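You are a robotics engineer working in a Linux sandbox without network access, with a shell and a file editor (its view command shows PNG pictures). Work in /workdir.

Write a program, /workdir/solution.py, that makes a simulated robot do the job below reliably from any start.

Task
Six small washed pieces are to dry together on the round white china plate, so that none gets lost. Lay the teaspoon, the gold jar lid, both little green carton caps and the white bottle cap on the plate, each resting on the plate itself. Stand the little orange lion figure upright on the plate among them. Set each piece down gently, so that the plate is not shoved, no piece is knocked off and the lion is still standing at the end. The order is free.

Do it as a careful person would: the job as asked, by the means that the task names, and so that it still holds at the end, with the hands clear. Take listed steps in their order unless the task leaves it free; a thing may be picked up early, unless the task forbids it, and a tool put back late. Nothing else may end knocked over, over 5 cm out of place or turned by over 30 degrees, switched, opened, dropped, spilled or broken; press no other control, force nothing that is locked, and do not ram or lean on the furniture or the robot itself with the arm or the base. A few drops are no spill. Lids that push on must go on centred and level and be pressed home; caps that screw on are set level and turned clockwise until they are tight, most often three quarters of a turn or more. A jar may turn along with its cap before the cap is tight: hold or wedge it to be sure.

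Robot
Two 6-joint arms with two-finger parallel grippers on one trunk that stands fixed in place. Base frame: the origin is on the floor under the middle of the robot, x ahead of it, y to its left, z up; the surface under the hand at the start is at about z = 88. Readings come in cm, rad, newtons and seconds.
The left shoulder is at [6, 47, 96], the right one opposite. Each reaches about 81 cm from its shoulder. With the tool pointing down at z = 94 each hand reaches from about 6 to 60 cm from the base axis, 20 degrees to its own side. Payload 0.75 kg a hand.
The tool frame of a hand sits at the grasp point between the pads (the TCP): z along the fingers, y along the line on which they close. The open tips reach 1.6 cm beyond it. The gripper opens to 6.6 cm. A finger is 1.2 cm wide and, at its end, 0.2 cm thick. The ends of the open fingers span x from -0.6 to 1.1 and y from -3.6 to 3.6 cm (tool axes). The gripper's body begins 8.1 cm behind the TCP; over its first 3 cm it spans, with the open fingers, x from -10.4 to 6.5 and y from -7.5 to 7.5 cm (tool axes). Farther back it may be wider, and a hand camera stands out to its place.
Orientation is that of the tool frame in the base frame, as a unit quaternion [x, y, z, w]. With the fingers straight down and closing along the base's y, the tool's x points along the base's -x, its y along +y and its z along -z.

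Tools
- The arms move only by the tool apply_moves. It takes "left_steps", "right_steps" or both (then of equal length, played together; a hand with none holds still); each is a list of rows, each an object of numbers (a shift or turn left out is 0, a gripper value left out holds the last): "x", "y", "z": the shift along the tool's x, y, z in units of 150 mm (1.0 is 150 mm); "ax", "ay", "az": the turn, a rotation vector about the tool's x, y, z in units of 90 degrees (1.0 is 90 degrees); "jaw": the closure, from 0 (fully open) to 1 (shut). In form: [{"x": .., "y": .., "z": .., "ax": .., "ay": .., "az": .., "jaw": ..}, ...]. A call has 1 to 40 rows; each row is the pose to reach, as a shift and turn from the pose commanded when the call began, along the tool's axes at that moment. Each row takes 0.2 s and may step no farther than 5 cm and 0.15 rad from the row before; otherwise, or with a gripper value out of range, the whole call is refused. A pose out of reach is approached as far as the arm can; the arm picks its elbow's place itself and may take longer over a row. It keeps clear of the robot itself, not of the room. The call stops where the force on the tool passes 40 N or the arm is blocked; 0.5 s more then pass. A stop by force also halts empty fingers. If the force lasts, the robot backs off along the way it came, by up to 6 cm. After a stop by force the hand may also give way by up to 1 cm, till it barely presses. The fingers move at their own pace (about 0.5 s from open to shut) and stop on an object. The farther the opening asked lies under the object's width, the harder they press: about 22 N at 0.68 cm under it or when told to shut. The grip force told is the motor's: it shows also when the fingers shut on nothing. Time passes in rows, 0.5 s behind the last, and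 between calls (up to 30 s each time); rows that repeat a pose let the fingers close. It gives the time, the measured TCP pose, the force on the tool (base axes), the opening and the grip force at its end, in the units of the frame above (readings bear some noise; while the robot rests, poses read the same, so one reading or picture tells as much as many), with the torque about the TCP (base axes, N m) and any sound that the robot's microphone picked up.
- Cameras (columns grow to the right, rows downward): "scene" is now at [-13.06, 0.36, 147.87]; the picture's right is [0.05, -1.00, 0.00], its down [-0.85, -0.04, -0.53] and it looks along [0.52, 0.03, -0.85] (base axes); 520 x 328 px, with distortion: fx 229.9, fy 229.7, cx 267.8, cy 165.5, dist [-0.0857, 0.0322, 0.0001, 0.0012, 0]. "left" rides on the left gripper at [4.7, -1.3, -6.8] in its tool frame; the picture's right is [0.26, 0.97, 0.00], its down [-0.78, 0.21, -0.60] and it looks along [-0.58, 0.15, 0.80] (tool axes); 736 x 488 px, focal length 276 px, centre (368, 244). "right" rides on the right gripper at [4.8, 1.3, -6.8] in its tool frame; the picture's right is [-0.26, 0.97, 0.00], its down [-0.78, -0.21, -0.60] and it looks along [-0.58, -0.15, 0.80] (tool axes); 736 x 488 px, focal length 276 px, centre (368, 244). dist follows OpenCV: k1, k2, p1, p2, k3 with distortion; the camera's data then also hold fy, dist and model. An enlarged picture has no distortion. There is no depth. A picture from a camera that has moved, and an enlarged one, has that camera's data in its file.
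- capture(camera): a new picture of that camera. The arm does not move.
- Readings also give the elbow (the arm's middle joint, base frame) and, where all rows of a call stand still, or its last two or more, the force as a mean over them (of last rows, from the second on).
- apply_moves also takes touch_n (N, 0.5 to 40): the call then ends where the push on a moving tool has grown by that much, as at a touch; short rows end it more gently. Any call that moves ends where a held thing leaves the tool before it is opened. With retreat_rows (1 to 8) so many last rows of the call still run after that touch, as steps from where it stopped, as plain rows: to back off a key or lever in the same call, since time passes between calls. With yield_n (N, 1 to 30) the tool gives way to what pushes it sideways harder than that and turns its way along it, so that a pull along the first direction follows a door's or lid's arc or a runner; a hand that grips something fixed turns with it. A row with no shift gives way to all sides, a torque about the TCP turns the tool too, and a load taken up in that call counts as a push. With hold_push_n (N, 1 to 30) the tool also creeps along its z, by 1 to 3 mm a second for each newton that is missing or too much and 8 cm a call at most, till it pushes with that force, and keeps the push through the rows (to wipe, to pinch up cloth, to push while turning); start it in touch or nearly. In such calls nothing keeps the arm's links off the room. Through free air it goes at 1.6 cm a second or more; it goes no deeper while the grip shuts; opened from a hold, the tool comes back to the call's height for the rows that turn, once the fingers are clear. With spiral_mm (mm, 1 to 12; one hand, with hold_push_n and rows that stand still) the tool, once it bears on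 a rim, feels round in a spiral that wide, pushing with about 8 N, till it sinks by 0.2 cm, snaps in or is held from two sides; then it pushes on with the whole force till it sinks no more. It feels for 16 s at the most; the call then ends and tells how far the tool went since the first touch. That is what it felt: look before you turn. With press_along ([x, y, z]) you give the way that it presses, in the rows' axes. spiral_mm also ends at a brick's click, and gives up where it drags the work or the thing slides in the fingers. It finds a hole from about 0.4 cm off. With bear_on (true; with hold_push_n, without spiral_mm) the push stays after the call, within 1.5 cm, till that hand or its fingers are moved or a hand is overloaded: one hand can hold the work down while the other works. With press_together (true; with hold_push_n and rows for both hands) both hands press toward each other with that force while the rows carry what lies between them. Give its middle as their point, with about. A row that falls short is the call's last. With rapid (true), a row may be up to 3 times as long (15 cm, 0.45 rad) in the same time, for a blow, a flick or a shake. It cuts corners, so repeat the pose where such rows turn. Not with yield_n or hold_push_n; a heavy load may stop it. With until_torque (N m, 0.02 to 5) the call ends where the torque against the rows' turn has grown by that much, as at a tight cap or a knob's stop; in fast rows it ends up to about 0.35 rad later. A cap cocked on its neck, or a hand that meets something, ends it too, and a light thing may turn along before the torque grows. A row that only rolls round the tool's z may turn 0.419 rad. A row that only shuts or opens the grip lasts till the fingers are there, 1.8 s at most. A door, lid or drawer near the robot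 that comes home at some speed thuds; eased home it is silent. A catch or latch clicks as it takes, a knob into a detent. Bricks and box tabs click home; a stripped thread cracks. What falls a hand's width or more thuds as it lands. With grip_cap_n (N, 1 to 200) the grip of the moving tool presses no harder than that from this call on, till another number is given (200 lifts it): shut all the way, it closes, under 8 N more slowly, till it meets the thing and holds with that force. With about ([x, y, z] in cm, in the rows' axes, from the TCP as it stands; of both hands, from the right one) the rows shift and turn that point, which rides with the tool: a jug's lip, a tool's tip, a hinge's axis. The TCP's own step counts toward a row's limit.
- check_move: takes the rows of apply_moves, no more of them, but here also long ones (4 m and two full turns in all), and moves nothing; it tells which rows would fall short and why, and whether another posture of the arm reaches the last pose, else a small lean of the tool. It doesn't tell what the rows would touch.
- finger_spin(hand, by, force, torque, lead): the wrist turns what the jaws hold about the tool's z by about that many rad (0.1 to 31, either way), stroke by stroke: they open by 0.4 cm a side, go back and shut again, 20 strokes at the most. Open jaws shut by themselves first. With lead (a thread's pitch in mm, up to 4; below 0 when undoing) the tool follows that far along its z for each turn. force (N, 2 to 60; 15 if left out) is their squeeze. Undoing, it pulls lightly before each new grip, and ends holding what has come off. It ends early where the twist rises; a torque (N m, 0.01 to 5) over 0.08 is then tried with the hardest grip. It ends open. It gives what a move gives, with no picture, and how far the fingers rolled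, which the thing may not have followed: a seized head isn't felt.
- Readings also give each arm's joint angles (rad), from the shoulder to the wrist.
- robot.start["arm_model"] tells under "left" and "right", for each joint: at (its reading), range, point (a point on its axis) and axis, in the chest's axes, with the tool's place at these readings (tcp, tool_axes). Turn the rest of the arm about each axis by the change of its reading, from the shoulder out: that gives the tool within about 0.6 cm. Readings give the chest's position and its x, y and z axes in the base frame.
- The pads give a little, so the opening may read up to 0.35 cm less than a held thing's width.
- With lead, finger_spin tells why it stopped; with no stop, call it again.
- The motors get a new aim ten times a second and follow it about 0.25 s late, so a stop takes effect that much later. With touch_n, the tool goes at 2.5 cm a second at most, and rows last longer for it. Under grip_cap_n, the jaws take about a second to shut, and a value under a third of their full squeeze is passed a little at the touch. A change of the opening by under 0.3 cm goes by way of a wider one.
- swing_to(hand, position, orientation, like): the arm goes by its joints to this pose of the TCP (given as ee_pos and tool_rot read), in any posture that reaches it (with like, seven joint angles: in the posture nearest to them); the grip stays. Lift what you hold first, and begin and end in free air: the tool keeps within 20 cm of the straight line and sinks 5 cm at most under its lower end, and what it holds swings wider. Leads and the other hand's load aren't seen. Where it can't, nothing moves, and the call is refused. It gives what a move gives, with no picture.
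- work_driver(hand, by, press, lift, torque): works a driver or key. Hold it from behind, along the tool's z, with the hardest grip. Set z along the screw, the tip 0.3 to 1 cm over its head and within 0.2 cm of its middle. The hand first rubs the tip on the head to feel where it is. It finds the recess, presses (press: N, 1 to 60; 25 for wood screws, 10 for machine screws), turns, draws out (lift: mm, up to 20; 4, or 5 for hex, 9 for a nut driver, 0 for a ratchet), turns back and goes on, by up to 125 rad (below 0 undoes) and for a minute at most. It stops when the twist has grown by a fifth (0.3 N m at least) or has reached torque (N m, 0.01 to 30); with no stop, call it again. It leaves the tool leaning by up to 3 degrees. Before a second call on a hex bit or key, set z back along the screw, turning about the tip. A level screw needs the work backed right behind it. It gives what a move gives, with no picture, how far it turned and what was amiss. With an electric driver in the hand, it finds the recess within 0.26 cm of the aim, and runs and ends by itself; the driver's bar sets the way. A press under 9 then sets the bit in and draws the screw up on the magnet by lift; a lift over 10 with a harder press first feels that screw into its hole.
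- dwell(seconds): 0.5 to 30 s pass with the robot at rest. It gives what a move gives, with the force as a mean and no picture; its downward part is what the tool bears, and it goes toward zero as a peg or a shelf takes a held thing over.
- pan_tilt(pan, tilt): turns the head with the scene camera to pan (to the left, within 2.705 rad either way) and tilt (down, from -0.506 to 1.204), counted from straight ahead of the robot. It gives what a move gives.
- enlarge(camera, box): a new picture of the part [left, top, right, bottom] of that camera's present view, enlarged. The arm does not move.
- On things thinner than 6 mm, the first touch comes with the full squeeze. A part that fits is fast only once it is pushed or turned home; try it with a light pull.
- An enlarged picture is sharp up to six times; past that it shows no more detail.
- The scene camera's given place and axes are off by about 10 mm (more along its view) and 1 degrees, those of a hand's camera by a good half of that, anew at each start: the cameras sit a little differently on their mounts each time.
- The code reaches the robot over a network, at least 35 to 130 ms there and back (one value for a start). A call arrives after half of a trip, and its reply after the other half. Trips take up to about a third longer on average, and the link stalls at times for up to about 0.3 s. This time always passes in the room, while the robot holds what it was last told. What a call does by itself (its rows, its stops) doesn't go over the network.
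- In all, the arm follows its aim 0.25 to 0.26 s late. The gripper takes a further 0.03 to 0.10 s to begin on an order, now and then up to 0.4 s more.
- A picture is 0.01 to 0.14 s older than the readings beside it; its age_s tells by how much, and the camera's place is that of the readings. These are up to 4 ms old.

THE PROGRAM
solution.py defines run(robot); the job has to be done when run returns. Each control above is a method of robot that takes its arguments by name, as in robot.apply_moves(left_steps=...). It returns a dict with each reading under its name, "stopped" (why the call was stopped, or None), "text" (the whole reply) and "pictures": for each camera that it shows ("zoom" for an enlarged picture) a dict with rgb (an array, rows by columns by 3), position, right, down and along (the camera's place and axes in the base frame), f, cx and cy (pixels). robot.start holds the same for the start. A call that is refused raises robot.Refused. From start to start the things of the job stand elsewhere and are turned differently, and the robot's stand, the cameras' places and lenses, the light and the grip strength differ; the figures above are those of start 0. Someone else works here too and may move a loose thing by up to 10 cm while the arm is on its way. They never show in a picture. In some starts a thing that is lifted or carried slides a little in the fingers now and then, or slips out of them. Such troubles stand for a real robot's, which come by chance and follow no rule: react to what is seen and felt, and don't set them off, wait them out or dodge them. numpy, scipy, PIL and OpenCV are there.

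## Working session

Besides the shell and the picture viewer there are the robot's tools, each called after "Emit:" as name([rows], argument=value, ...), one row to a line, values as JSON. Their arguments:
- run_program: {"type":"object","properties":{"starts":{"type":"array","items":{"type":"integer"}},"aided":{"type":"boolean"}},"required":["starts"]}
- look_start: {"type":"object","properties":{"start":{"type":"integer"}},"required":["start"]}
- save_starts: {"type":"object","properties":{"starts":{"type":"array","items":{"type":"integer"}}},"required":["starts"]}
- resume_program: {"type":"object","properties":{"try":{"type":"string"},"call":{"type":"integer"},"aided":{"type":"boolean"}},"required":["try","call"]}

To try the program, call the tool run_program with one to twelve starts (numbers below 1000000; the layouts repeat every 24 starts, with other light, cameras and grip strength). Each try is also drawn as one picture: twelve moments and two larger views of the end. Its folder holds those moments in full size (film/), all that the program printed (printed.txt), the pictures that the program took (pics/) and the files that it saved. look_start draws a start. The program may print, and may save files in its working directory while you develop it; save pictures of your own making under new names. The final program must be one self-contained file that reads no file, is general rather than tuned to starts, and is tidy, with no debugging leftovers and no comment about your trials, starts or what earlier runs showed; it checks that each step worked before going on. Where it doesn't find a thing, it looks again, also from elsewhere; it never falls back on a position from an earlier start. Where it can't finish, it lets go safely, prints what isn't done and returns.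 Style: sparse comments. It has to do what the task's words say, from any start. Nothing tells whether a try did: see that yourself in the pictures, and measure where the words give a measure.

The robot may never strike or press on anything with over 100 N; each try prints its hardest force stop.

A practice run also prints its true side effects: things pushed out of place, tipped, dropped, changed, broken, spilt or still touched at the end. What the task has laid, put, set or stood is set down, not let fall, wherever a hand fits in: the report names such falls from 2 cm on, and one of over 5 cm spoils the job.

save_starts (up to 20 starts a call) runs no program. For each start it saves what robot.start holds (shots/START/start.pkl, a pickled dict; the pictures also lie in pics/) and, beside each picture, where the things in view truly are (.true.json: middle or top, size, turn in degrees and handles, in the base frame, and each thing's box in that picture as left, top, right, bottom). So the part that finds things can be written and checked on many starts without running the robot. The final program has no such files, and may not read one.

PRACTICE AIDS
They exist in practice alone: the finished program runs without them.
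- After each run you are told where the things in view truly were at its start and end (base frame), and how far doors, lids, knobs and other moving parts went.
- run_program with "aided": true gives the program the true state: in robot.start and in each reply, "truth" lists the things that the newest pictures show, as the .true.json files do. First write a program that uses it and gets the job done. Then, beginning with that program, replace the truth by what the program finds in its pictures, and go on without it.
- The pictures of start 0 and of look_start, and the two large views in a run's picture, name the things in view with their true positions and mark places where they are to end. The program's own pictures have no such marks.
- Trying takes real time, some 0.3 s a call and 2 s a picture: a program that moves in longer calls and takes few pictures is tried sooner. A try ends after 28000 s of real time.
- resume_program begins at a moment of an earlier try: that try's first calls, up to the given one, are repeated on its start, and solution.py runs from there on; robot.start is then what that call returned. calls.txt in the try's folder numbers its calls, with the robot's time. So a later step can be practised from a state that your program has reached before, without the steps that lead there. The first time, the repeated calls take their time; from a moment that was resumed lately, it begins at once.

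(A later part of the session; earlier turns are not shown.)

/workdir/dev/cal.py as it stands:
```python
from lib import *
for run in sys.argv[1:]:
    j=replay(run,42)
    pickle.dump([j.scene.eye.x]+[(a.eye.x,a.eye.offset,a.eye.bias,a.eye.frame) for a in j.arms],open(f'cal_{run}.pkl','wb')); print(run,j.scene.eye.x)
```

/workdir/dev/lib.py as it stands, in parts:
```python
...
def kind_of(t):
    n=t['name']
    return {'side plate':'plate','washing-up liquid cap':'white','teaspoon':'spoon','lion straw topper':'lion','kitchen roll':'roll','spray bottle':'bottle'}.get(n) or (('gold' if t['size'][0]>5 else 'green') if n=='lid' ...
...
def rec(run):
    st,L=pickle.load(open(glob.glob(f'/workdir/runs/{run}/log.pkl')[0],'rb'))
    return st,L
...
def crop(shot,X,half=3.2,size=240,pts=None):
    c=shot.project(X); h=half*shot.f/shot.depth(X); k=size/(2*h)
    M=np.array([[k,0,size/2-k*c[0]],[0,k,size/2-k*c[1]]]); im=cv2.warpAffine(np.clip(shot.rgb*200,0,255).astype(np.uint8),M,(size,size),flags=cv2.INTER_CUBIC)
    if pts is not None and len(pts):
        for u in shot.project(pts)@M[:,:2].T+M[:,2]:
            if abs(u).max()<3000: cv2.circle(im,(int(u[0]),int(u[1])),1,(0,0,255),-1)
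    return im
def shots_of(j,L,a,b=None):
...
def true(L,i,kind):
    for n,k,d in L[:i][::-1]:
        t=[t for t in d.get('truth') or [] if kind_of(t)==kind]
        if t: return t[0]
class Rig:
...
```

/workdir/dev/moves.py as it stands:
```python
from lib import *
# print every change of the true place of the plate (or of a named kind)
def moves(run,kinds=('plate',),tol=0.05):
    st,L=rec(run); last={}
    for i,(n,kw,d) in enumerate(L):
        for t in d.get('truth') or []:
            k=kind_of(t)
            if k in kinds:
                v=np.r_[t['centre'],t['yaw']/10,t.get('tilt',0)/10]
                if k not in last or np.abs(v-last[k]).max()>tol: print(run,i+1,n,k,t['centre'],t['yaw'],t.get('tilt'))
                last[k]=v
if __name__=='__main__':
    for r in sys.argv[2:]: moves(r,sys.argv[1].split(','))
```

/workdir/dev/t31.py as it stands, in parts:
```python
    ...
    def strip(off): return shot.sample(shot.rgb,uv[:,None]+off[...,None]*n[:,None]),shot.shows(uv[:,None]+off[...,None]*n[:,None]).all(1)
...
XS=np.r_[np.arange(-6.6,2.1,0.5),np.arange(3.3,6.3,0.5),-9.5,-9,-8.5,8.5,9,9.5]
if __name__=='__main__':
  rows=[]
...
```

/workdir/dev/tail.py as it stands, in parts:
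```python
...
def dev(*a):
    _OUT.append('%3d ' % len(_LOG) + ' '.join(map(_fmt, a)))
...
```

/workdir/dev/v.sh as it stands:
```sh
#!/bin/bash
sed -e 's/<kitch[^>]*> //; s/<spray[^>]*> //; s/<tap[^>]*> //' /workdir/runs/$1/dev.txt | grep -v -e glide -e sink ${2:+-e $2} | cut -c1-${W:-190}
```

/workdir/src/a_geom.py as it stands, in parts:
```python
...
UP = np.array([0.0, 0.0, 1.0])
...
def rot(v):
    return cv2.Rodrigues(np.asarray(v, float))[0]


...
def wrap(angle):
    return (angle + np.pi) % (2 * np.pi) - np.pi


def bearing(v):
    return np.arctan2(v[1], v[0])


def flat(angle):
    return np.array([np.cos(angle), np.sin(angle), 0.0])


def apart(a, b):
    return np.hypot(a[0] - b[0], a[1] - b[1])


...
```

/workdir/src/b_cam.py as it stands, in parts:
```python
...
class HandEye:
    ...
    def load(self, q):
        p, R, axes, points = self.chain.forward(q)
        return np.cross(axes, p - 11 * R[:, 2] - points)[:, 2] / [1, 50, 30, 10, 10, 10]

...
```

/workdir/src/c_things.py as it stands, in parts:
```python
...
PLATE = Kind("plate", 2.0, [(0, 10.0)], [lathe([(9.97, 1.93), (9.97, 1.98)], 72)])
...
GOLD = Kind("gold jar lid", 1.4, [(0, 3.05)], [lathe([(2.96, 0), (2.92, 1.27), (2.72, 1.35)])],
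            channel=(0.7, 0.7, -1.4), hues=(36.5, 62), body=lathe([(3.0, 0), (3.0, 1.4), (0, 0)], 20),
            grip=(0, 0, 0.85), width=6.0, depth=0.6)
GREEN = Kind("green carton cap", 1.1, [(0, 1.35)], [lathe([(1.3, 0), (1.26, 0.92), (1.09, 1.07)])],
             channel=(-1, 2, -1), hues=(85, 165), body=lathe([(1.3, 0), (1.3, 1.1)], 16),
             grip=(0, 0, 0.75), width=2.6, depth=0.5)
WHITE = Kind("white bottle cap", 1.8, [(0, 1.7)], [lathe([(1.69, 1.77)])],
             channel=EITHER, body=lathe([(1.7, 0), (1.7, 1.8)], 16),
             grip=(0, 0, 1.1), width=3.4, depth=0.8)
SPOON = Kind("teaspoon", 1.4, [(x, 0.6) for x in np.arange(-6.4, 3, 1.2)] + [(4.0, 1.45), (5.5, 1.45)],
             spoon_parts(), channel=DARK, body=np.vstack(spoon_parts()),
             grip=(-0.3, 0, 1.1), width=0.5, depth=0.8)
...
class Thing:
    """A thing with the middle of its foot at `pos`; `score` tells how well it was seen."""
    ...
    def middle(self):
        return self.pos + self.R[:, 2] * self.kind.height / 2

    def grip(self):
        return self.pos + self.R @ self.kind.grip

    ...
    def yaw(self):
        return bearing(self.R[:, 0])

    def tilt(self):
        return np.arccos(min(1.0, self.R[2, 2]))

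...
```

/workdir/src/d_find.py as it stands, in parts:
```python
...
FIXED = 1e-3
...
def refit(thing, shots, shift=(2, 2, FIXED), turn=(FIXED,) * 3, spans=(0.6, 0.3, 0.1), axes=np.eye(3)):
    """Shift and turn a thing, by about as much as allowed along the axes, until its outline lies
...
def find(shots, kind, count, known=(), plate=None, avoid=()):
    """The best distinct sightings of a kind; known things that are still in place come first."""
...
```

View /workdir/m1.png

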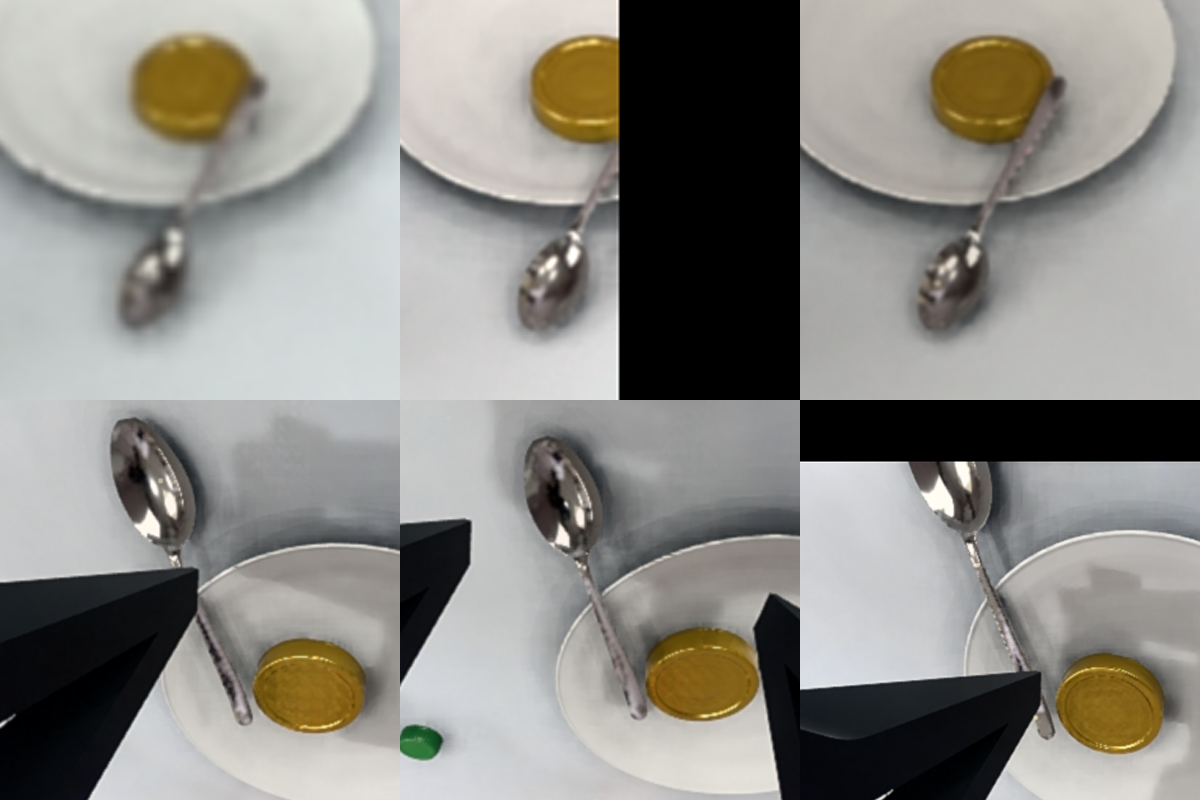

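```bash
cd /workdir/dev; export OMP_NUM_THREADS=1 OPENBLAS_NUM_THREADS=1; ./v.sh 012_start11 seen | grep -B4 -A3 trouble; echo; ./v.sh 012_start10 seen | grep -B8 -A8 trouble; python moves.py white,spoon 012_start11 | head -20
```

```text
152 load <green 48.14,11.02,90.79 yaw-60 tilt0 s0.00> <green 48.12,10.96,90.71 yaw-60 tilt1 s0.96>
155 put -0.00 [ 0.02  0.13 -0.1 ] <green 48.13,10.86,89.57 yaw-60 tilt0 s0.00> <plate 54.53,10.33,88.00 yaw-0 tilt0 s0.76>
163 plan left <white 29.83,22.18,88.00 yaw-0 tilt0 s0.97> -> <white 53.96,11.44,88.62 yaw-19 tilt0 s0.00> twist 0.00 lean 0.30 gap 5.4 cost 2.48
165 sight <white 29.83,22.18,88.00 yaw-0 tilt0 s0.97> <white 29.76,22.16,88.09 yaw-0 tilt0 s0.38>
165 trouble the white bottle cap is not where it was
170 plan left <white 29.83,22.18,88.00 yaw-0 tilt0 s0.97> -> <white 53.97,11.43,88.62 yaw-19 tilt0 s0.00> twist 0.00 lean 0.30 gap 5.4 cost 2.48
172 sight <white 29.83,22.18,88.00 yaw-0 tilt0 s0.97> <white 29.85,22.10,88.06 yaw-0 tilt0 s0.65>
174 sight <white 29.85,22.10,88.06 yaw-0 tilt0 s0.65> <white 29.86,22.08,88.10 yaw-0 tilt0 s0.88>
--
206 load <lion 57.26,7.58,90.29 yaw110 tilt0 s0.00> <lion 57.24,7.60,90.29 yaw110 tilt0 s0.99>
208 put -0.09 [0.07 0.04 0.19] <lion 57.21,7.62,88.43 yaw110 tilt0 s0.00> <plate 54.53,10.37,88.00 yaw-0 tilt0 s0.83>
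216 plan left <teasp 58.57,12.45,88.99 yaw-38 tilt10 s0.89> -> <teasp 56.93,13.97,89.39 yaw-36 tilt0 s0.00> twist -0.08 lean 0.40 gap 2.5 cost 2.80
218 sight <teasp 58.57,12.45,88.99 yaw-38 tilt10 s0.89> <teasp 58.20,12.56,88.99 yaw-45 tilt10 s0.29>
218 trouble the teaspoon is not where it was
223 plan left <teasp 58.57,12.48,88.99 yaw-38 tilt9 s0.89> -> <teasp 56.94,13.98,89.39 yaw-36 tilt0 s0.00> twist -0.08 lean 0.40 gap 2.5 cost 2.79
225 sight <teasp 58.57,12.48,88.99 yaw-38 tilt9 s0.89> <teasp 58.16,12.91,88.99 yaw-42 tilt9 s0.39>
225 trouble the teaspoon is not where it was
230 plan left <teasp 58.56,12.48,88.99 yaw-38 tilt10 s0.90> -> <teasp 56.93,13.97,89.39 yaw-36 tilt0 s0.00> twist -0.08 lean 0.40 gap 2.5 cost 2.81
232 sight <teasp 58.56,12.48,88.99 yaw-38 tilt10 s0.90> <teasp 58.08,12.98,88.99 yaw-42 tilt10 s0.48>
234 sight <teasp 58.08,12.98,88.99 yaw-42 tilt10 s0.48> <teasp 58.13,12.93,88.98 yaw-42 tilt10 s0.50>

159 inspect <green 48.75,1.64,88.81 yaw-0 tilt8 s0.76> <green 48.69,1.68,88.72 yaw1 tilt13 s0.83>
160 plan left <white 34.89,16.79,88.00 yaw-0 tilt0 s1.00> -> <white 48.87,-2.34,89.55 yaw26 tilt0 s0.00> twist 0.00 lean 0.58 gap 5.4 cost 2.19
162 sight <white 34.89,16.79,88.00 yaw-0 tilt0 s1.00> <white 34.91,16.72,88.07 yaw-0 tilt0 s0.96>
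164 sight <white 34.91,16.72,88.07 yaw-0 tilt0 s0.96> <white 34.89,16.76,88.06 yaw-0 tilt0 s0.76>
166 grasp [-0.11 -0.14  0.08] [34.67 16.98 89.97 -0.81  0.58]
167 gap 3.22
170 load <white 48.90,-2.37,91.83 yaw-3 tilt0 s0.00> <white 49.02,-2.62,92.15 yaw-2 tilt10 s0.65>
171 plate <plate 54.58,1.95,88.00 yaw0 tilt0 s0.72> [-0.02  0.    0.  ]
171 trouble the white bottle cap can't be set down there
173 load <white 49.03,-2.64,92.18 yaw-2 tilt10 s0.00> <white 48.95,-2.64,92.19 yaw-2 tilt9 s0.66>
176 load <white 40.00,5.85,91.48 yaw-4 tilt0 s0.00> <white 39.83,6.21,91.27 yaw-4 tilt10 s0.92>
177 plate <plate 54.59,1.95,88.00 yaw0 tilt0 s0.53> [ 0.01 -0.01 -0.  ]
179 load <white 39.83,5.94,89.61 yaw-4 tilt0 s0.00> <white 39.86,5.92,89.60 yaw-4 tilt0 s0.77>
181 put -0.17 [ 0.02 -0.    0.07] <white 39.97,6.01,88.23 yaw-4 tilt0 s0.00> <plate 54.59,1.95,88.00 yaw0 tilt0 s0.53>
189 plan left <white 40.03,5.94,88.00 yaw-4 tilt0 s1.00> -> <white 48.87,-2.35,89.55 yaw26 tilt0 s0.00> twist 0.00 lean 0.58 gap 5.4 cost 2.19
191 sight <white 40.03,5.94,88.00 yaw-4 tilt0 s1.00> <white 39.99,5.94,88.04 yaw-4 tilt0 s0.85>
193 sight <white 39.99,5.94,88.04 yaw-4 tilt0 s0.85> <white 40.02,5.92,88.04 yaw-4 tilt0 s0.88>
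012_start11 1 swing_to spoon [36.8, -22.8, 88.7] -36.0 0
012_start11 1 swing_to white [30.0, 22.0, 88.9] -90.0 0
012_start11 74 apply_moves spoon [36.8, -22.8, 88.7] -37.0 2
012_start11 75 apply_moves spoon [36.9, -22.8, 90.2] -37.0 2
012_start11 76 apply_moves spoon [31.0, 0.0, 90.1] -46.0 2
012_start11 79 apply_moves spoon [31.0, -0.1, 90.0] -46.0 2
012_start11 81 apply_moves spoon [30.2, 0.8, 90.3] -47.0 18
012_start11 82 apply_moves spoon [30.2, 0.9, 89.6] -47.0 10
012_start11 83 apply_moves spoon [30.2, 0.8, 89.3] -47.0 7
012_start11 84 apply_moves spoon [30.3, 0.7, 89.3] -47.0 7
012_start11 85 apply_moves spoon [30.2, 0.9, 88.7] -47.0 0
012_start11 98 apply_moves spoon [30.3, 0.9, 88.7] -48.0 2
012_start11 99 apply_moves spoon [30.1, 0.9, 93.0] -48.0 2
012_start11 100 apply_moves spoon [58.1, 13.1, 93.4] -43.0 2
012_start11 103 apply_moves spoon [58.5, 12.8, 91.7] -41.0 2
012_start11 105 apply_moves spoon [58.8, 12.5, 91.5] -42.0 5
012_start11 106 apply_moves spoon [58.8, 12.3, 90.8] -42.0 4
012_start11 107 apply_moves spoon [58.9, 12.4, 90.5] -42.0 4
012_start11 108 apply_moves spoon [58.9, 12.4, 90.5] -42.0 5
012_start11 109 apply_moves spoon [58.6, 12.4, 89.6] -43.0 3
```

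```bash
cd /workdir/dev; cat > slides.py <<'E'
import re,sys,glob,numpy as np
for f in sorted(glob.glob('/workdir/runs/%s/dev.txt'%sys.argv[1])):
    for l in open(f):
        m=re.findall(r'<(\w+) ([-\d.]+),([-\d.]+),([-\d.]+) yaw([-\d]+) tilt(\d+) s([\d.]+)>',l)
        if l.split()[1]=='load':
            a,b=[np.array(x[1:],float) for x in m]
            if np.linalg.norm(a[:3]-b[:3])>0.25 or abs(a[4]-b[4])>4 or b[5]<0.6: print(f.split('/')[3],l.strip()[:170])
        if l.split()[1]=='sight':
            a,b=[np.array(x[1:],float) for x in m]
            if np.linalg.norm(a[:2]-b[:2])>0.5 or b[5]<(0.5 if m[0][0]=='teasp' else 0.65): print(f.split('/')[3],l.strip()[:170])
E
python slides.py '012*'
```

```text
012_start10 69 sight <teasp 35.30,-16.74,88.03 yaw-74 tilt18 s0.80> <teasp 35.61,-17.34,88.03 yaw-69 tilt18 s0.56>
012_start10 71 sight <teasp 35.61,-17.34,88.03 yaw-69 tilt18 s0.56> <teasp 35.70,-17.82,88.03 yaw-71 tilt18 s0.43>
012_start10 77 load <teasp 56.88,6.35,92.31 yaw-30 tilt18 s0.00> <teasp 55.64,6.98,92.50 yaw-26 tilt18 s0.75>
012_start10 80 load <teasp 56.77,6.41,90.84 yaw-31 tilt18 s0.00> <teasp 56.36,6.62,90.93 yaw-31 tilt19 s0.99>
012_start10 170 load <white 48.90,-2.37,91.83 yaw-3 tilt0 s0.00> <white 49.02,-2.62,92.15 yaw-2 tilt10 s0.65>
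012_start10 176 load <white 40.00,5.85,91.48 yaw-4 tilt0 s0.00> <white 39.83,6.21,91.27 yaw-4 tilt10 s0.92>
012_start10 199 load <white 48.81,-2.36,91.30 yaw-3 tilt0 s0.00> <white 48.93,-2.49,91.75 yaw-1 tilt14 s0.56>
012_start10 202 load <white 48.92,-2.31,91.31 yaw-3 tilt0 s0.00> <white 48.95,-2.43,91.76 yaw-1 tilt14 s0.57>
012_start10 222 load <lion 53.15,2.87,91.67 yaw102 tilt0 s0.00> <lion 52.91,2.55,91.96 yaw98 tilt9 s0.91>
012_start11 77 load <teasp 31.08,0.00,89.45 yaw-45 tilt1 s0.00> <teasp 32.06,-1.06,89.70 yaw-40 tilt40 s0.24>
012_start11 80 load <teasp 31.11,-0.04,89.32 yaw-45 tilt1 s0.00> <teasp 32.06,-1.06,89.44 yaw-44 tilt18 s0.74>
012_start11 93 sight <teasp 30.97,0.02,88.02 yaw-48 tilt14 s0.86> <teasp 29.94,0.88,88.02 yaw-47 tilt14 s0.54>
012_start11 101 load <teasp 57.66,13.48,92.44 yaw-43 tilt14 s0.00> <teasp 57.17,13.88,92.46 yaw-44 tilt14 s0.71>
012_start11 104 load <teasp 57.58,13.48,90.75 yaw-43 tilt14 s0.00> <teasp 57.11,13.81,90.79 yaw-42 tilt13 s0.84>
012_start11 165 sight <white 29.83,22.18,88.00 yaw-0 tilt0 s0.97> <white 29.76,22.16,88.09 yaw-0 tilt0 s0.38>
012_start11 218 sight <teasp 58.57,12.45,88.99 yaw-38 tilt10 s0.89> <teasp 58.20,12.56,88.99 yaw-45 tilt10 s0.29>
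012_start11 225 sight <teasp 58.57,12.48,88.99 yaw-38 tilt9 s0.89> <teasp 58.16,12.91,88.99 yaw-42 tilt9 s0.39>
012_start11 232 sight <teasp 58.56,12.48,88.99 yaw-38 tilt10 s0.90> <teasp 58.08,12.98,88.99 yaw-42 tilt10 s0.48>
012_start11 240 load <teasp 56.66,14.10,91.19 yaw-42 tilt10 s0.00> <teasp 56.45,14.20,91.14 yaw-44 tilt15 s0.66>
012_start11 243 load <teasp 56.72,14.01,90.59 yaw-31 tilt8 s0.00> <teasp 56.47,14.12,90.60 yaw-31 tilt8 s0.68>
012_start2 76 load <teasp 45.67,-4.83,91.85 yaw50 tilt2 s0.00> <teasp 45.48,-5.01,91.87 yaw49 tilt1 s0.61>
012_start2 79 load <teasp 45.52,-5.03,90.02 yaw45 tilt2 s0.00> <teasp 45.91,-4.62,90.04 yaw46 tilt15 s0.60>
012_start3 72 sight <teasp 31.52,-17.89,88.00 yaw110 tilt5 s0.50> <teasp 31.50,-17.91,88.00 yaw110 tilt5 s0.43>
012_start3 78 load <teasp 51.46,12.29,92.32 yaw151 tilt5 s0.00> <teasp 51.39,12.36,92.01 yaw152 tilt5 s0.68>
012_start3 151 load <white 44.66,10.65,91.23 yaw71 tilt0 s0.00> <white 44.77,10.62,91.57 yaw73 tilt22 s0.75>
012_start3 155 load <white 44.60,10.73,91.01 yaw-84 tilt1 s0.00> <white 44.51,10.62,90.94 yaw-84 tilt6 s0.80>
012_start8 208 sight <white 30.40,17.27,88.00 yaw-0 tilt0 s1.00> <white 30.32,17.31,88.12 yaw0 tilt0 s0.63>
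012_start9 80 load <teasp 38.84,6.13,90.28 yaw-139 tilt3 s0.00> <teasp 38.96,6.24,90.26 yaw-138 tilt2 s0.52>
012_start9 148 load <white 35.46,7.98,91.15 yaw27 tilt0 s0.00> <white 35.59,7.80,91.38 yaw28 tilt23 s0.70>
012_start9 151 load <white 35.61,8.05,90.91 yaw43 tilt0 s0.00> <white 35.78,8.06,90.91 yaw43 tilt7 s0.79>
012_start9 173 load <lion 44.09,5.65,91.07 yaw-56 tilt0 s0.00> <lion 44.37,5.58,91.20 yaw-56 tilt9 s0.91>
012_start9 176 load <lion 44.21,5.80,89.93 yaw-90 tilt4 s0.00> <lion 44.32,5.69,90.24 yaw-96 tilt9 s0.80>
```

```bash
cd /workdir/dev; export OMP_NUM_THREADS=1 OPENBLAS_NUM_THREADS=1; python moves.py lion 012_start9 012_start10 | cut -c5-; ./v.sh 012_start9 seen | tail -9; ./v.sh 012_start10 seen | tail -8; cat mkset2.py; ls *.pkl | tr '\n' ' '; for s in 9 11 2 10 3; do python cal.py 012_start$s; done
```

```text
start9 1 swing_to lion [37.3, 34.7, 90.0] -29.0 0
start9 170 apply_moves lion [37.2, 34.6, 90.1] -28.0 3
start9 171 apply_moves lion [37.3, 34.6, 93.4] -29.0 6
start9 172 apply_moves lion [43.7, 5.8, 93.2] -55.0 9
start9 175 apply_moves lion [43.7, 5.9, 92.2] -90.0 15
start9 177 apply_moves lion [43.7, 5.7, 92.2] 46.0 15
start9 178 apply_moves lion [43.7, 5.9, 91.2] 46.0 15
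start9 179 apply_moves lion [43.6, 5.9, 91.2] 46.0 15
start9 180 apply_moves lion [43.6, 5.8, 91.1] 46.0 15
start9 181 apply_moves lion [43.6, 5.8, 91.0] 46.0 15
start9 182 apply_moves lion [43.6, 5.7, 90.8] 45.0 14
start9 183 apply_moves lion [43.6, 5.7, 90.8] 46.0 14
start9 184 apply_moves lion [43.1, 5.9, 90.6] 46.0 0
start10 1 swing_to lion [51.5, 22.5, 90.0] 99.0 0
start10 219 apply_moves lion [51.4, 22.5, 90.3] 95.0 10
start10 220 apply_moves lion [51.3, 22.5, 93.9] 95.0 10
start10 221 apply_moves lion [53.2, 3.0, 94.0] 98.0 10
start10 224 apply_moves lion [53.2, 2.8, 91.9] 98.0 10
start10 225 apply_moves lion [53.4, 2.9, 91.9] 98.0 10
start10 227 apply_moves lion [53.5, 2.9, 92.2] 115.0 10
start10 228 apply_moves lion [53.5, 2.9, 91.5] 115.0 10
start10 229 apply_moves lion [53.3, 3.0, 91.0] 115.0 10
start10 230 apply_moves lion [53.2, 3.0, 90.8] 115.0 10
start10 231 apply_moves lion [53.3, 3.0, 90.8] 115.0 10
start10 232 apply_moves lion [53.3, 2.6, 90.6] 114.0 0
start10 233 apply_moves lion [53.2, 2.5, 90.6] 114.0 0
162 plan left <lion 37.82,34.54,88.00 yaw-29 tilt0 s0.97> -> <lion 44.10,5.64,88.62 yaw43 tilt0 s0.00> twist 0.00 lean 0.15 gap 5.4 cost 0.33
164 sight <lion 37.82,34.54,88.00 yaw-29 tilt0 s0.97> <lion 37.84,34.60,88.00 yaw-30 tilt0 s0.92>
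166 sight <lion 37.84,34.60,88.00 yaw-30 tilt0 s0.92> <lion 37.80,34.59,88.00 yaw-30 tilt0 s0.91>
169 grasp [-0.    0.06 -0.02] [37.9  34.55 90.65 -0.37  0.15]
170 gap 3.11
173 load <lion 44.09,5.65,91.07 yaw-56 tilt0 s0.00> <lion 44.37,5.58,91.20 yaw-56 tilt9 s0.91>
174 plate <plate 41.05,5.10,88.00 yaw0 tilt0 s0.74> [-0.01  0.   -0.  ]
176 load <lion 44.21,5.80,89.93 yaw-90 tilt4 s0.00> <lion 44.32,5.69,90.24 yaw-96 tilt9 s0.80>
182 put 0.13 [-0.02  0.06 -0.03] <lion 43.87,5.75,88.79 yaw41 tilt8 s0.00> <plate 41.05,5.10,88.00 yaw0 tilt0 s0.74>
214 sight <lion 51.43,22.29,88.00 yaw99 tilt0 s1.00> <lion 51.40,22.32,87.99 yaw99 tilt0 s0.99>
216 sight <lion 51.40,22.32,87.99 yaw99 tilt0 s0.99> <lion 51.39,22.32,87.97 yaw99 tilt0 s0.99>
218 grasp [-0.01 -0.06  0.03] [51.36 22.34 90.63 -0.5   0.58]
219 gap 3.07
222 load <lion 53.15,2.87,91.67 yaw102 tilt0 s0.00> <lion 52.91,2.55,91.96 yaw98 tilt9 s0.91>
223 plate <plate 54.57,1.94,88.00 yaw0 tilt0 s0.67> [-0. -0. -0.]
226 load <lion 53.06,2.46,89.84 yaw98 tilt9 s0.00> <lion 53.01,2.42,89.83 yaw98 tilt11 s1.00>
230 put -0.01 [ 0.14 -0.03  0.11] <lion 53.10,2.40,88.69 yaw115 tilt10 s0.00> <plate 54.57,1.94,88.00 yaw0 tilt0 s0.67>
from lib import *
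# every head tile and open-handed hand view, with the truth at that moment, shifted into the calibrated frame
for run in sys.argv[1:]:
    j=Rig(run); L=j.L; S=shots_of(j,L,8); out=[]; T={}
    pl=find([s for i,s in S if i in(40,41,42)],PLATE,1)[0]; off=pl.pos[:2]-true(L,42,'plate')['centre'][:2]
    for i,s in S:
        n,k,d=L[i-1]
        if n=='enlarge':
            run4=[m for m in range(i-4,i) if m>=0 and m+3<len(L) and all(L[m+a][0]=='enlarge' for a in range(4))]
            if not run4 or run4[0]==i-1: continue
        elif s.gap<6.4 or s.hand[0][2]<98: continue
        T=[t for t in d['truth'] if kind_of(t)]
        out.append((i,{k:true(L,i,k) for k in('plate','spoon')},T))
    pickle.dump((off,out),open(f'idx_{run}.pkl','wb')); print(run,len(out),off)
cal7.pkl cal_009_start13.pkl cal_009_start16.pkl cal_009_start4.pkl cal_009_start7.pkl cal_011_start0.pkl cal_011_start11.pkl cal_011_start22.pkl cal_011_start9.pkl cal_012_start8.pkl cand_009_start13.pkl cand_009_start16.pkl cand_009_start4.pkl cand_009_start7.pkl cand_011_start0.pkl cand_011_start11.pkl cand_011_start22.pkl cand_011_start9.pkl fallen.pkl idx_009_start13.pkl idx_009_start16.pkl idx_009_start4.pkl idx_009_start7.pkl idx_011_start0.pkl idx_011_start11.pkl idx_011_start22.pkl idx_011_start9.pkl pnp1.pkl r1.pkl r2.pkl set_008_start7.pkl set_008_start9.pkl set_009_start13.pkl set_009_start16.pkl set_009_start4.pkl set_009_start7.pkl 012_start9 [ 0.02  0.01  0.01  0.37 -1.    1.3 ]
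012_start11 [ 0.    0.   -0.01 -0.03  0.76  0.03]
012_start2 [ 0.    0.01 -0.   -0.27  0.07  0.04]
012_start10 [-0.   -0.01  0.01 -0.19  0.68  1.02]
012_start3 [ 0.01  0.   -0.02 -0.34 -0.72 -1.18]
```

```bash
cd /workdir/dev; export OMP_NUM_THREADS=1 OPENBLAS_NUM_THREADS=1; cat > t41.py <<'E'
from lib import *
import os
for f in sorted(glob.glob('/workdir/runs/%s/log.pkl'%(sys.argv[1] if len(sys.argv)>1 else '*'))):
    run=f.split('/')[3]
    try: st,L=rec(run)
    except Exception as e: continue
    for i,(n,kw,d) in enumerate(L):
        if n=='apply_moves' and 'grip_cap_n' in kw and d.get('truth'):
            h='left' if 'left_steps' in kw else 'right'; t=true(L,i,'lion')
            if not t or apart(d[h+'_ee_pos'],t['centre'])>3.5: continue
            R=Rotation.from_quat(d[h+'_tool_rot']).as_matrix()
            mis=(np.degrees(bearing(R[:,1]))-t['yaw']-90+90)%180-90
            seq=[]
            for m in range(i,min(i+30,len(L))):
                e=L[m][2]
                if L[m][0]!='apply_moves': continue
                if e[h+'_finger_gap']>d[h+'_finger_gap']+0.5: break
                u=true(L,m+1,'lion'); seq.append((u['tilt'],e[h+'_finger_gap']))
            print(run,'mis %4.0f lean %2.0f'%(mis,np.degrees(np.arccos(-R[2,2]))),'gap',seq[0][1],seq[-1][1],'tilts',[s[0] for s in seq], t['size'])
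E
python t41.py
```

```text
009_start13 mis  -26 lean 23 gap 3.05 3.05 tilts [3, 2, 2, 3, 3, 3, 3, 3, 3, 3] [3.4, 3.3, 4.0]
009_start16 mis  -19 lean 26 gap 3.1 3.1 tilts [1, 1, 1, 3, 3, 3, 3, 3, 2, 2, 2] [3.4, 3.3, 4.0]
009_start4 mis  -22 lean 32 gap 3.2 3.19 tilts [0, 0, 1, 2, 2, 2, 2, 1, 0, 0, 0] [3.4, 3.3, 4.0]
009_start7 mis  -69 lean 17 gap 3.18 3.12 tilts [0, 0, 0, 1, 1, 0, 1, 1, 1, 1] [3.4, 3.3, 4.0]
010_start12 mis   53 lean 32 gap 3.13 3.13 tilts [1, 33] [3.4, 3.3, 4.0]
010_start15 mis   23 lean 34 gap 3.16 3.16 tilts [1, 34] [3.4, 3.3, 4.0]
010_start19 mis   72 lean 35 gap 3.09 3.09 tilts [3, 34] [3.4, 3.3, 4.0]
010_start6 mis   -6 lean  7 gap 3.12 3.12 tilts [2, 34] [3.4, 3.3, 4.0]
011_start0 mis  -77 lean 40 gap 3.12 3.12 tilts [1, 2, 1, 3, 2, 2, 3, 2, 3, 3] [3.4, 3.3, 4.0]
011_start11 mis   33 lean 18 gap 3.13 3.13 tilts [1, 1, 1, 1, 1, 1, 1, 1, 1] [3.4, 3.3, 4.0]
011_start22 mis  -86 lean 40 gap 3.25 3.25 tilts [0, 0, 0, 2, 3, 3, 3] [3.4, 3.3, 4.0]
011_start9 mis    9 lean  7 gap 3.13 3.12 tilts [1, 1, 1, 1, 1, 1, 1, 1] [3.4, 3.3, 4.0]
012_start10 mis   50 lean 34 gap 3.07 3.07 tilts [10, 10, 10, 10, 10, 10, 10, 10, 10, 10] [3.4, 3.3, 4.0]
012_start11 mis   33 lean 30 gap 3.13 3.13 tilts [1, 1, 1, 1, 1, 1, 1] [3.4, 3.3, 4.0]
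012_start2 mis   -9 lean 23 gap 3.19 3.19 tilts [0, 0, 0, 0, 4, 4, 4, 4, 4, 4] [3.4, 3.3, 4.0]
012_start3 mis   90 lean 31 gap 3.15 3.15 tilts [0, 0, 0, 3, 3, 3, 3, 3, 3, 3, 3] [3.4, 3.3, 4.0]
012_start8 mis  -75 lean 17 gap 3.19 3.12 tilts [0, 0, 1, 1, 1, 1, 1] [3.4, 3.3, 4.0]
012_start9 mis    9 lean  7 gap 3.11 3.01 tilts [3, 6, 9, 15, 15, 15, 15, 15, 15, 14, 14] [3.4, 3.3, 4.0]
```

```bash
cd /workdir/dev; export OMP_NUM_THREADS=1 OPENBLAS_NUM_THREADS=1; cat > mk3.py <<'E'
from lib import *
# close hand views of the spoon with its true pose in the calibrated frame
out=[]
for run in sys.argv[1:]:
    j=Rig(run); L=j.L; S=shots_of(j,L,8)
    tiles=[s for i,s in S if i in(40,41,42)]
    pl=find(tiles,PLATE,1)[0]; 
    P=[pl.pos[:2]]+[t.pos[:2] for k,n in((GOLD,1),(GREEN,2),(WHITE,1)) for t in find(tiles,k,n)]
    T=[np.array(t['centre'][:2]) for m in (39,40,41) for t in L[m][2]['truth'] if kind_of(t) in('plate','gold','green','white')]
    Q=[min(T,key=lambda t:apart(t,p)) for p in P]
    A,_=cv2.estimateAffinePartial2D(np.array(Q),np.array(P),method=cv2.LMEDS)
    for i,s in S:
        if i<43 or s.q is None: continue
        t=true(L,i,'spoon'); c=np.r_[A@np.r_[t['centre'][:2],1],t['centre'][2]]
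        if np.linalg.norm(s.hand[0]-c)<9.5:
            pp=true(L,i,'plate')['centre']
            out.append((run,i,c,np.radians(t['yaw'])+np.arctan2(A[1,0],A[0,0]),t['tilt'],s.gap,np.r_[A@np.r_[pp[:2],1],88],t))
pickle.dump(out,open('spoon_close.pkl','wb')); print(len(out))
E
python mk3.py 011_start0 011_start11 011_start22 011_start9 012_start9 012_start11 012_start2 012_start10 012_start3 012_start8
cat > t42.py <<'E'
from lib import *
D=pickle.load(open('spoon_close.pkl','rb')); cache={}
def get(run,i):
    if run not in cache:
        j=Rig(run); cache[run]=dict(shots_of(j,j.L,42))
    return cache[run][i]
def truth(d):
    run,i,c,yaw,tilt,gap,pl,t=d
    return Thing(SPOON,c-0.7*UP,rot(yaw*UP))
if __name__=='__main__':
    ims=[]
    for d in D:
        if d[0] not in sys.argv[1:]: continue
        s=get(*d[:2]); t=truth(d)
        im=crop(s,t.middle(),8.5,400); cv2.putText(im,f'{d[0]} {d[1]} t{d[4]}',(3,14),0,0.5,(255,0,0),1); ims.append(im)
    ims=ims[:12]
    while len(ims)%4: ims.append(ims[0]*0)
    cv2.imwrite('/workdir/m1.png',cv2.cvtColor(np.vstack([np.hstack(ims[k:k+4]) for k in range(0,len(ims),4)]),cv2.COLOR_RGB2BGR))
E
python t42.py 012_start11 012_start10
```

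```text
120
```

View /workdir/m1.png

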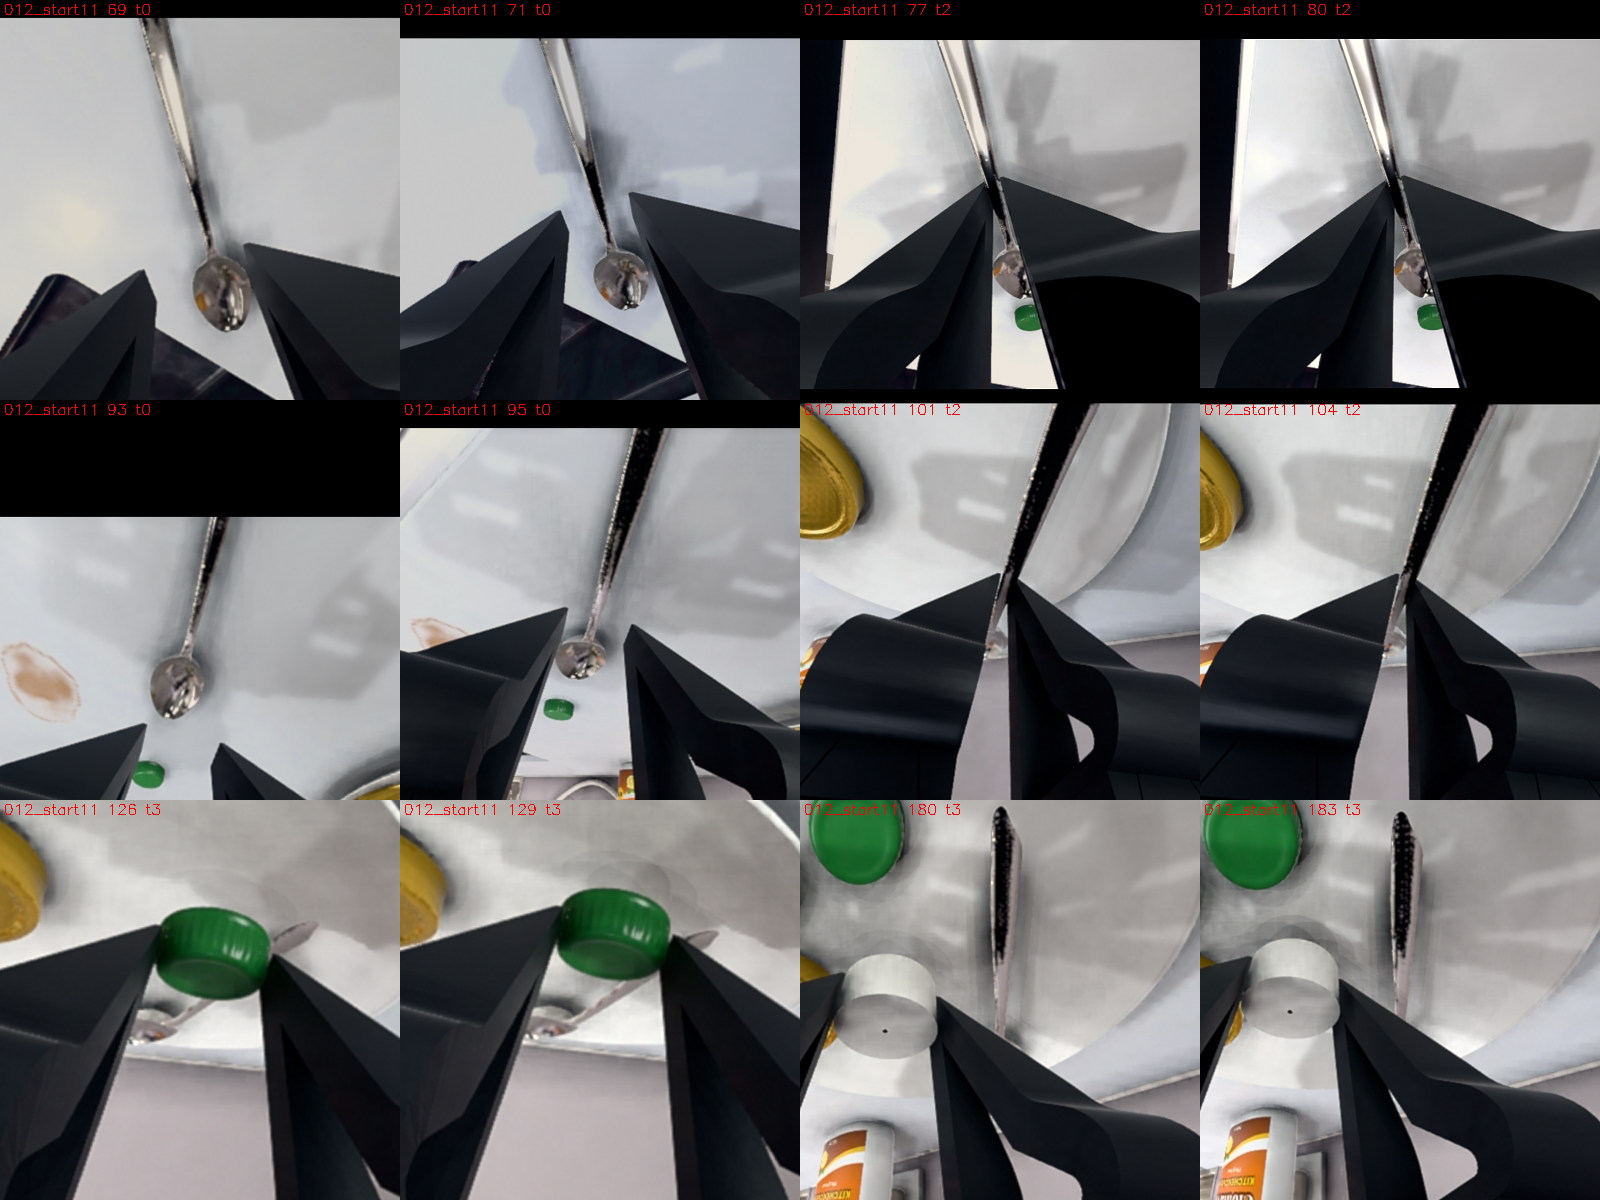

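```bash
cd /workdir/dev; export OMP_NUM_THREADS=1 OPENBLAS_NUM_THREADS=1; cat > t43.py <<'E'
from t42 import *
rng=np.random.default_rng(0)
V={'free':dict(shift=(2,2,0.05),turn=(FIXED,FIXED,0.3)),'axial':dict(shift=(0.02,2,FIXED),turn=(FIXED,FIXED,0.3)),'axial_yaw':dict(shift=(0.02,2,FIXED),turn=(FIXED,FIXED,0.005))}
for d in D:
    run,i,c,yaw,tilt,gap,pl,t=d
    s=get(run,i); T=truth(d)
    if not 1.2<gap<2.9 or abs(c[2]-88.7)>0.05 or apart(s.hand[0],c)>4: continue
    line=f'{run} {i:3d} h{s.hand[0][2]-88:4.1f} '
    for name,v in V.items():
        E=[]
        for k in range(4):
            p=replace(T,pos=T.pos+np.r_[rng.normal(0,0.2,2),0],R=rot(rng.normal(0,0.015)*UP)@T.R)
            f=refit(p,[s],v['shift'],v['turn'],(0.9,0.5,0.25,0.1) if s.hand[0][2]>94 else (0.4,0.2,0.1),rot(p.yaw()*UP))
            E.append(np.r_[((f.grip()-T.grip())@T.R)[:2],np.degrees(wrap(f.yaw()-yaw)),f.score])
        E=np.array(E); line+=' | %5.2f %5.2f±%.2f %4.1f s%.2f'%(E[:,0].mean(),E[:,1].mean(),E[:,1].std(),E[:,2].mean(),E[:,3].min())
    N=[]
    for k in range(12):
        a=rng.uniform(0,7); p=replace(T,pos=T.pos+flat(a)*rng.uniform(3,8),R=rot(rng.normal(0,0.3)*UP)@T.R)
        N.append(refit(p,[s],(0.02,2,FIXED),(FIXED,FIXED,0.3),(0.9,0.5,0.25,0.1),rot(p.yaw()*UP)).score)
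    print(line,' moved',np.sort(N)[-3:])
E
python t43.py
```

```text
011_start0  67 h 9.1  |  0.15  0.01±0.00  0.2 s0.63 | -0.03  0.02±0.01  0.4 s0.49 | -0.00  0.02±0.00  0.1 s0.48  moved [0.21 0.22 0.23]
011_start0  69 h 3.8  |  0.22  0.05±0.11 -0.7 s0.44 | -0.09 -0.01±0.01  0.1 s0.53 | -0.04 -0.01±0.01  0.3 s0.48  moved [0.04 0.05 0.21]
011_start11  68 h 9.2  |  0.08 -0.04±0.00 -0.5 s0.68 |  0.03 -0.03±0.01 -0.4 s0.45 | -0.16 -0.02±0.01 -0.2 s0.41  moved [0.13 0.18 0.23]
011_start11  70 h 3.7  |  0.07 -0.00±0.13 -1.1 s0.43 |  0.09 -0.07±0.03 -0.3 s0.41 |  0.00 -0.03±0.01  0.2 s0.36  moved [0.18 0.26 0.32]
011_start11  92 h 9.3  |  0.13 -0.00±0.00 -0.8 s0.63 |  0.13 -0.03±0.05 -1.1 s0.46 |  0.02  0.00±0.01 -0.5 s0.44  moved [0.18 0.2  0.2 ]
011_start11  94 h 3.8  |  0.09  0.06±0.13 -0.5 s0.23 |  0.20 -0.04±0.01  0.5 s0.61 | -0.07 -0.07±0.02  0.0 s0.53  moved [0.04 0.24 0.28]
011_start22  74 h 9.2  |  0.09 -0.05±0.00 -0.7 s0.78 | -0.03 -0.04±0.00 -0.6 s0.60 | -0.01 -0.03±0.01 -0.1 s0.51  moved [0.13 0.23 0.29]
011_start22  76 h 3.7  |  0.08 -0.01±0.11 -1.6 s0.61 | -0.14 -0.06±0.00 -0.7 s0.52 |  0.08  0.03±0.12 -0.1 s0.18  moved [0.18 0.23 0.38]
011_start22 100 h 9.2  | -0.21  0.03±0.00 -0.2 s0.49 | -0.10  0.04±0.01 -0.1 s0.36 | -0.01  0.04±0.01 -0.2 s0.33  moved [0.27 0.31 0.35]
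011_start22 102 h 3.7  | -0.20  0.10±0.14 -1.0 s0.34 | -0.06  0.04±0.01  0.4 s0.56 |  0.01  0.01±0.02 -0.1 s0.41  moved [0.23 0.36 0.5 ]
011_start9  68 h 9.3  | -0.14 -0.04±0.00 -0.8 s0.59 |  0.12 -0.03±0.01 -0.1 s0.48 |  0.08 -0.03±0.01 -0.9 s0.46  moved [0.1  0.11 0.16]
011_start9  70 h 3.9  |  0.08 -0.03±0.00  0.1 s0.41 |  0.02 -0.03±0.00 -0.0 s0.44 | -0.01 -0.04±0.05  0.2 s0.17  moved [0.12 0.22 0.34]
011_start9  78 h 9.3  | -0.12 -0.05±0.00 -0.6 s0.64 |  0.04 -0.03±0.00 -0.4 s0.51 | -0.00 -0.05±0.02 -0.0 s0.41  moved [0.13 0.19 0.3 ]
011_start9  80 h 3.8  | -0.10  0.03±0.08  1.9 s0.30 |  0.14 -0.02±0.03  0.7 s0.36 |  0.16  0.04±0.11  0.1 s0.14  moved [0.12 0.14 0.3 ]
011_start9  95 h 9.1  | -0.05 -0.09±0.00 -0.8 s0.57 |  0.09 -0.09±0.01 -0.4 s0.47 |  0.18 -0.10±0.01  0.5 s0.40  moved [0.07 0.15 0.15]
011_start9  97 h 3.7  |  0.18 -0.09±0.02  0.1 s0.45 | -0.07 -0.10±0.00  0.3 s0.56 | -0.14 -0.10±0.01  0.4 s0.44  moved [0.11 0.17 0.17]
012_start9  68 h 9.4  | -0.05 -0.05±0.00 -0.8 s0.60 | -0.11 -0.04±0.01 -0.5 s0.49 |  0.01 -0.06±0.02  0.7 s0.35  moved [0.17 0.19 0.35]
012_start9  70 h 3.8  | -0.06  0.03±0.07  2.0 s0.19 |  0.03 -0.04±0.01 -0.2 s0.47 | -0.02 -0.11±0.23 -0.1 s0.11  moved [0.14 0.15 0.33]
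012_start11  69 h 9.3  |  0.09 -0.04±0.00 -0.6 s0.68 |  0.01 -0.03±0.01 -0.5 s0.48 |  0.05 -0.02±0.01 -0.1 s0.49  moved [0.23 0.27 0.27]
012_start11  71 h 3.7  |  0.10  0.00±0.05 -1.0 s0.35 |  0.23  0.00±0.10 -1.3 s0.30 |  0.03 -0.00±0.01  0.1 s0.50  moved [0.11 0.12 0.32]
012_start11  93 h 9.2  |  0.11 -0.06±0.00  0.0 s0.60 |  0.08 -0.06±0.00 -0.0 s0.41 |  0.24 -0.04±0.01  0.6 s0.46  moved [0.07 0.07 0.29]
012_start11  95 h 3.8  |  0.08 -0.08±0.01  0.8 s0.63 |  0.07 -0.03±0.09  0.2 s0.31 |  0.07 -0.08±0.03  0.7 s0.51  moved [0.13 0.19 0.21]
012_start2  68 h 9.5  |  0.06  0.03±0.00 -0.2 s0.66 | -0.01  0.03±0.01  0.2 s0.44 |  0.03  0.03±0.01 -0.3 s0.49  moved [0.13 0.13 0.18]
012_start2  70 h 3.8  |  0.00 -0.12±0.20  0.7 s0.28 | -0.06 -0.00±0.01  0.5 s0.32 | -0.05  0.00±0.02 -0.1 s0.46  moved [0.11 0.16 0.21]
012_start10  69 h 8.9  |  0.21  0.17±0.00 -2.0 s0.52 | -0.04 -0.24±0.23  1.6 s0.44 |  0.06  0.15±0.03 -0.0 s0.18  moved [0.14 0.22 0.28]
012_start10  71 h 3.8  |  0.10 -0.03±0.11 -0.3 s0.38 |  0.08  0.10±0.17  0.4 s0.37 |  0.08 -0.00±0.03  0.4 s0.42  moved [0.3  0.36 0.4 ]
012_start3  70 h 8.8  |  0.13  0.02±0.00 -0.2 s0.52 | -0.01  0.03±0.02  0.6 s0.26 | -0.07  0.06±0.05 -0.4 s0.24  moved [0.15 0.15 0.19]
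012_start3  72 h 3.6  | -0.01  0.05±0.03  0.5 s0.27 | -0.05  0.11±0.11  1.1 s0.24 | -0.10  0.07±0.01  0.4 s0.29  moved [0.21 0.29 0.4 ]
012_start8  69 h 9.2  |  0.06 -0.01±0.00 -0.2 s0.74 |  0.02 -0.01±0.00 -0.2 s0.49 |  0.08 -0.02±0.02  0.4 s0.34  moved [0.19 0.21 0.25]
012_start8  71 h 3.8  |  0.03  0.02±0.02 -0.5 s0.42 | -0.00  0.02±0.01 -0.4 s0.41 | -0.01  0.01±0.02 -0.2 s0.35  moved [0.12 0.12 0.13]
012_start8  94 h 9.2  |  0.04  0.07±0.00 -0.1 s0.45 |  0.02  0.06±0.01 -0.1 s0.31 |  0.10  0.06±0.02 -0.2 s0.31  moved [0.21 0.23 0.34]
012_start8  96 h 3.6  |  0.02  0.03±0.00 -0.1 s0.57 |  0.06 -0.10±0.23  0.0 s0.24 | -0.03 -0.11±0.22  0.4 s0.23  moved [0.05 0.07 0.21]
```

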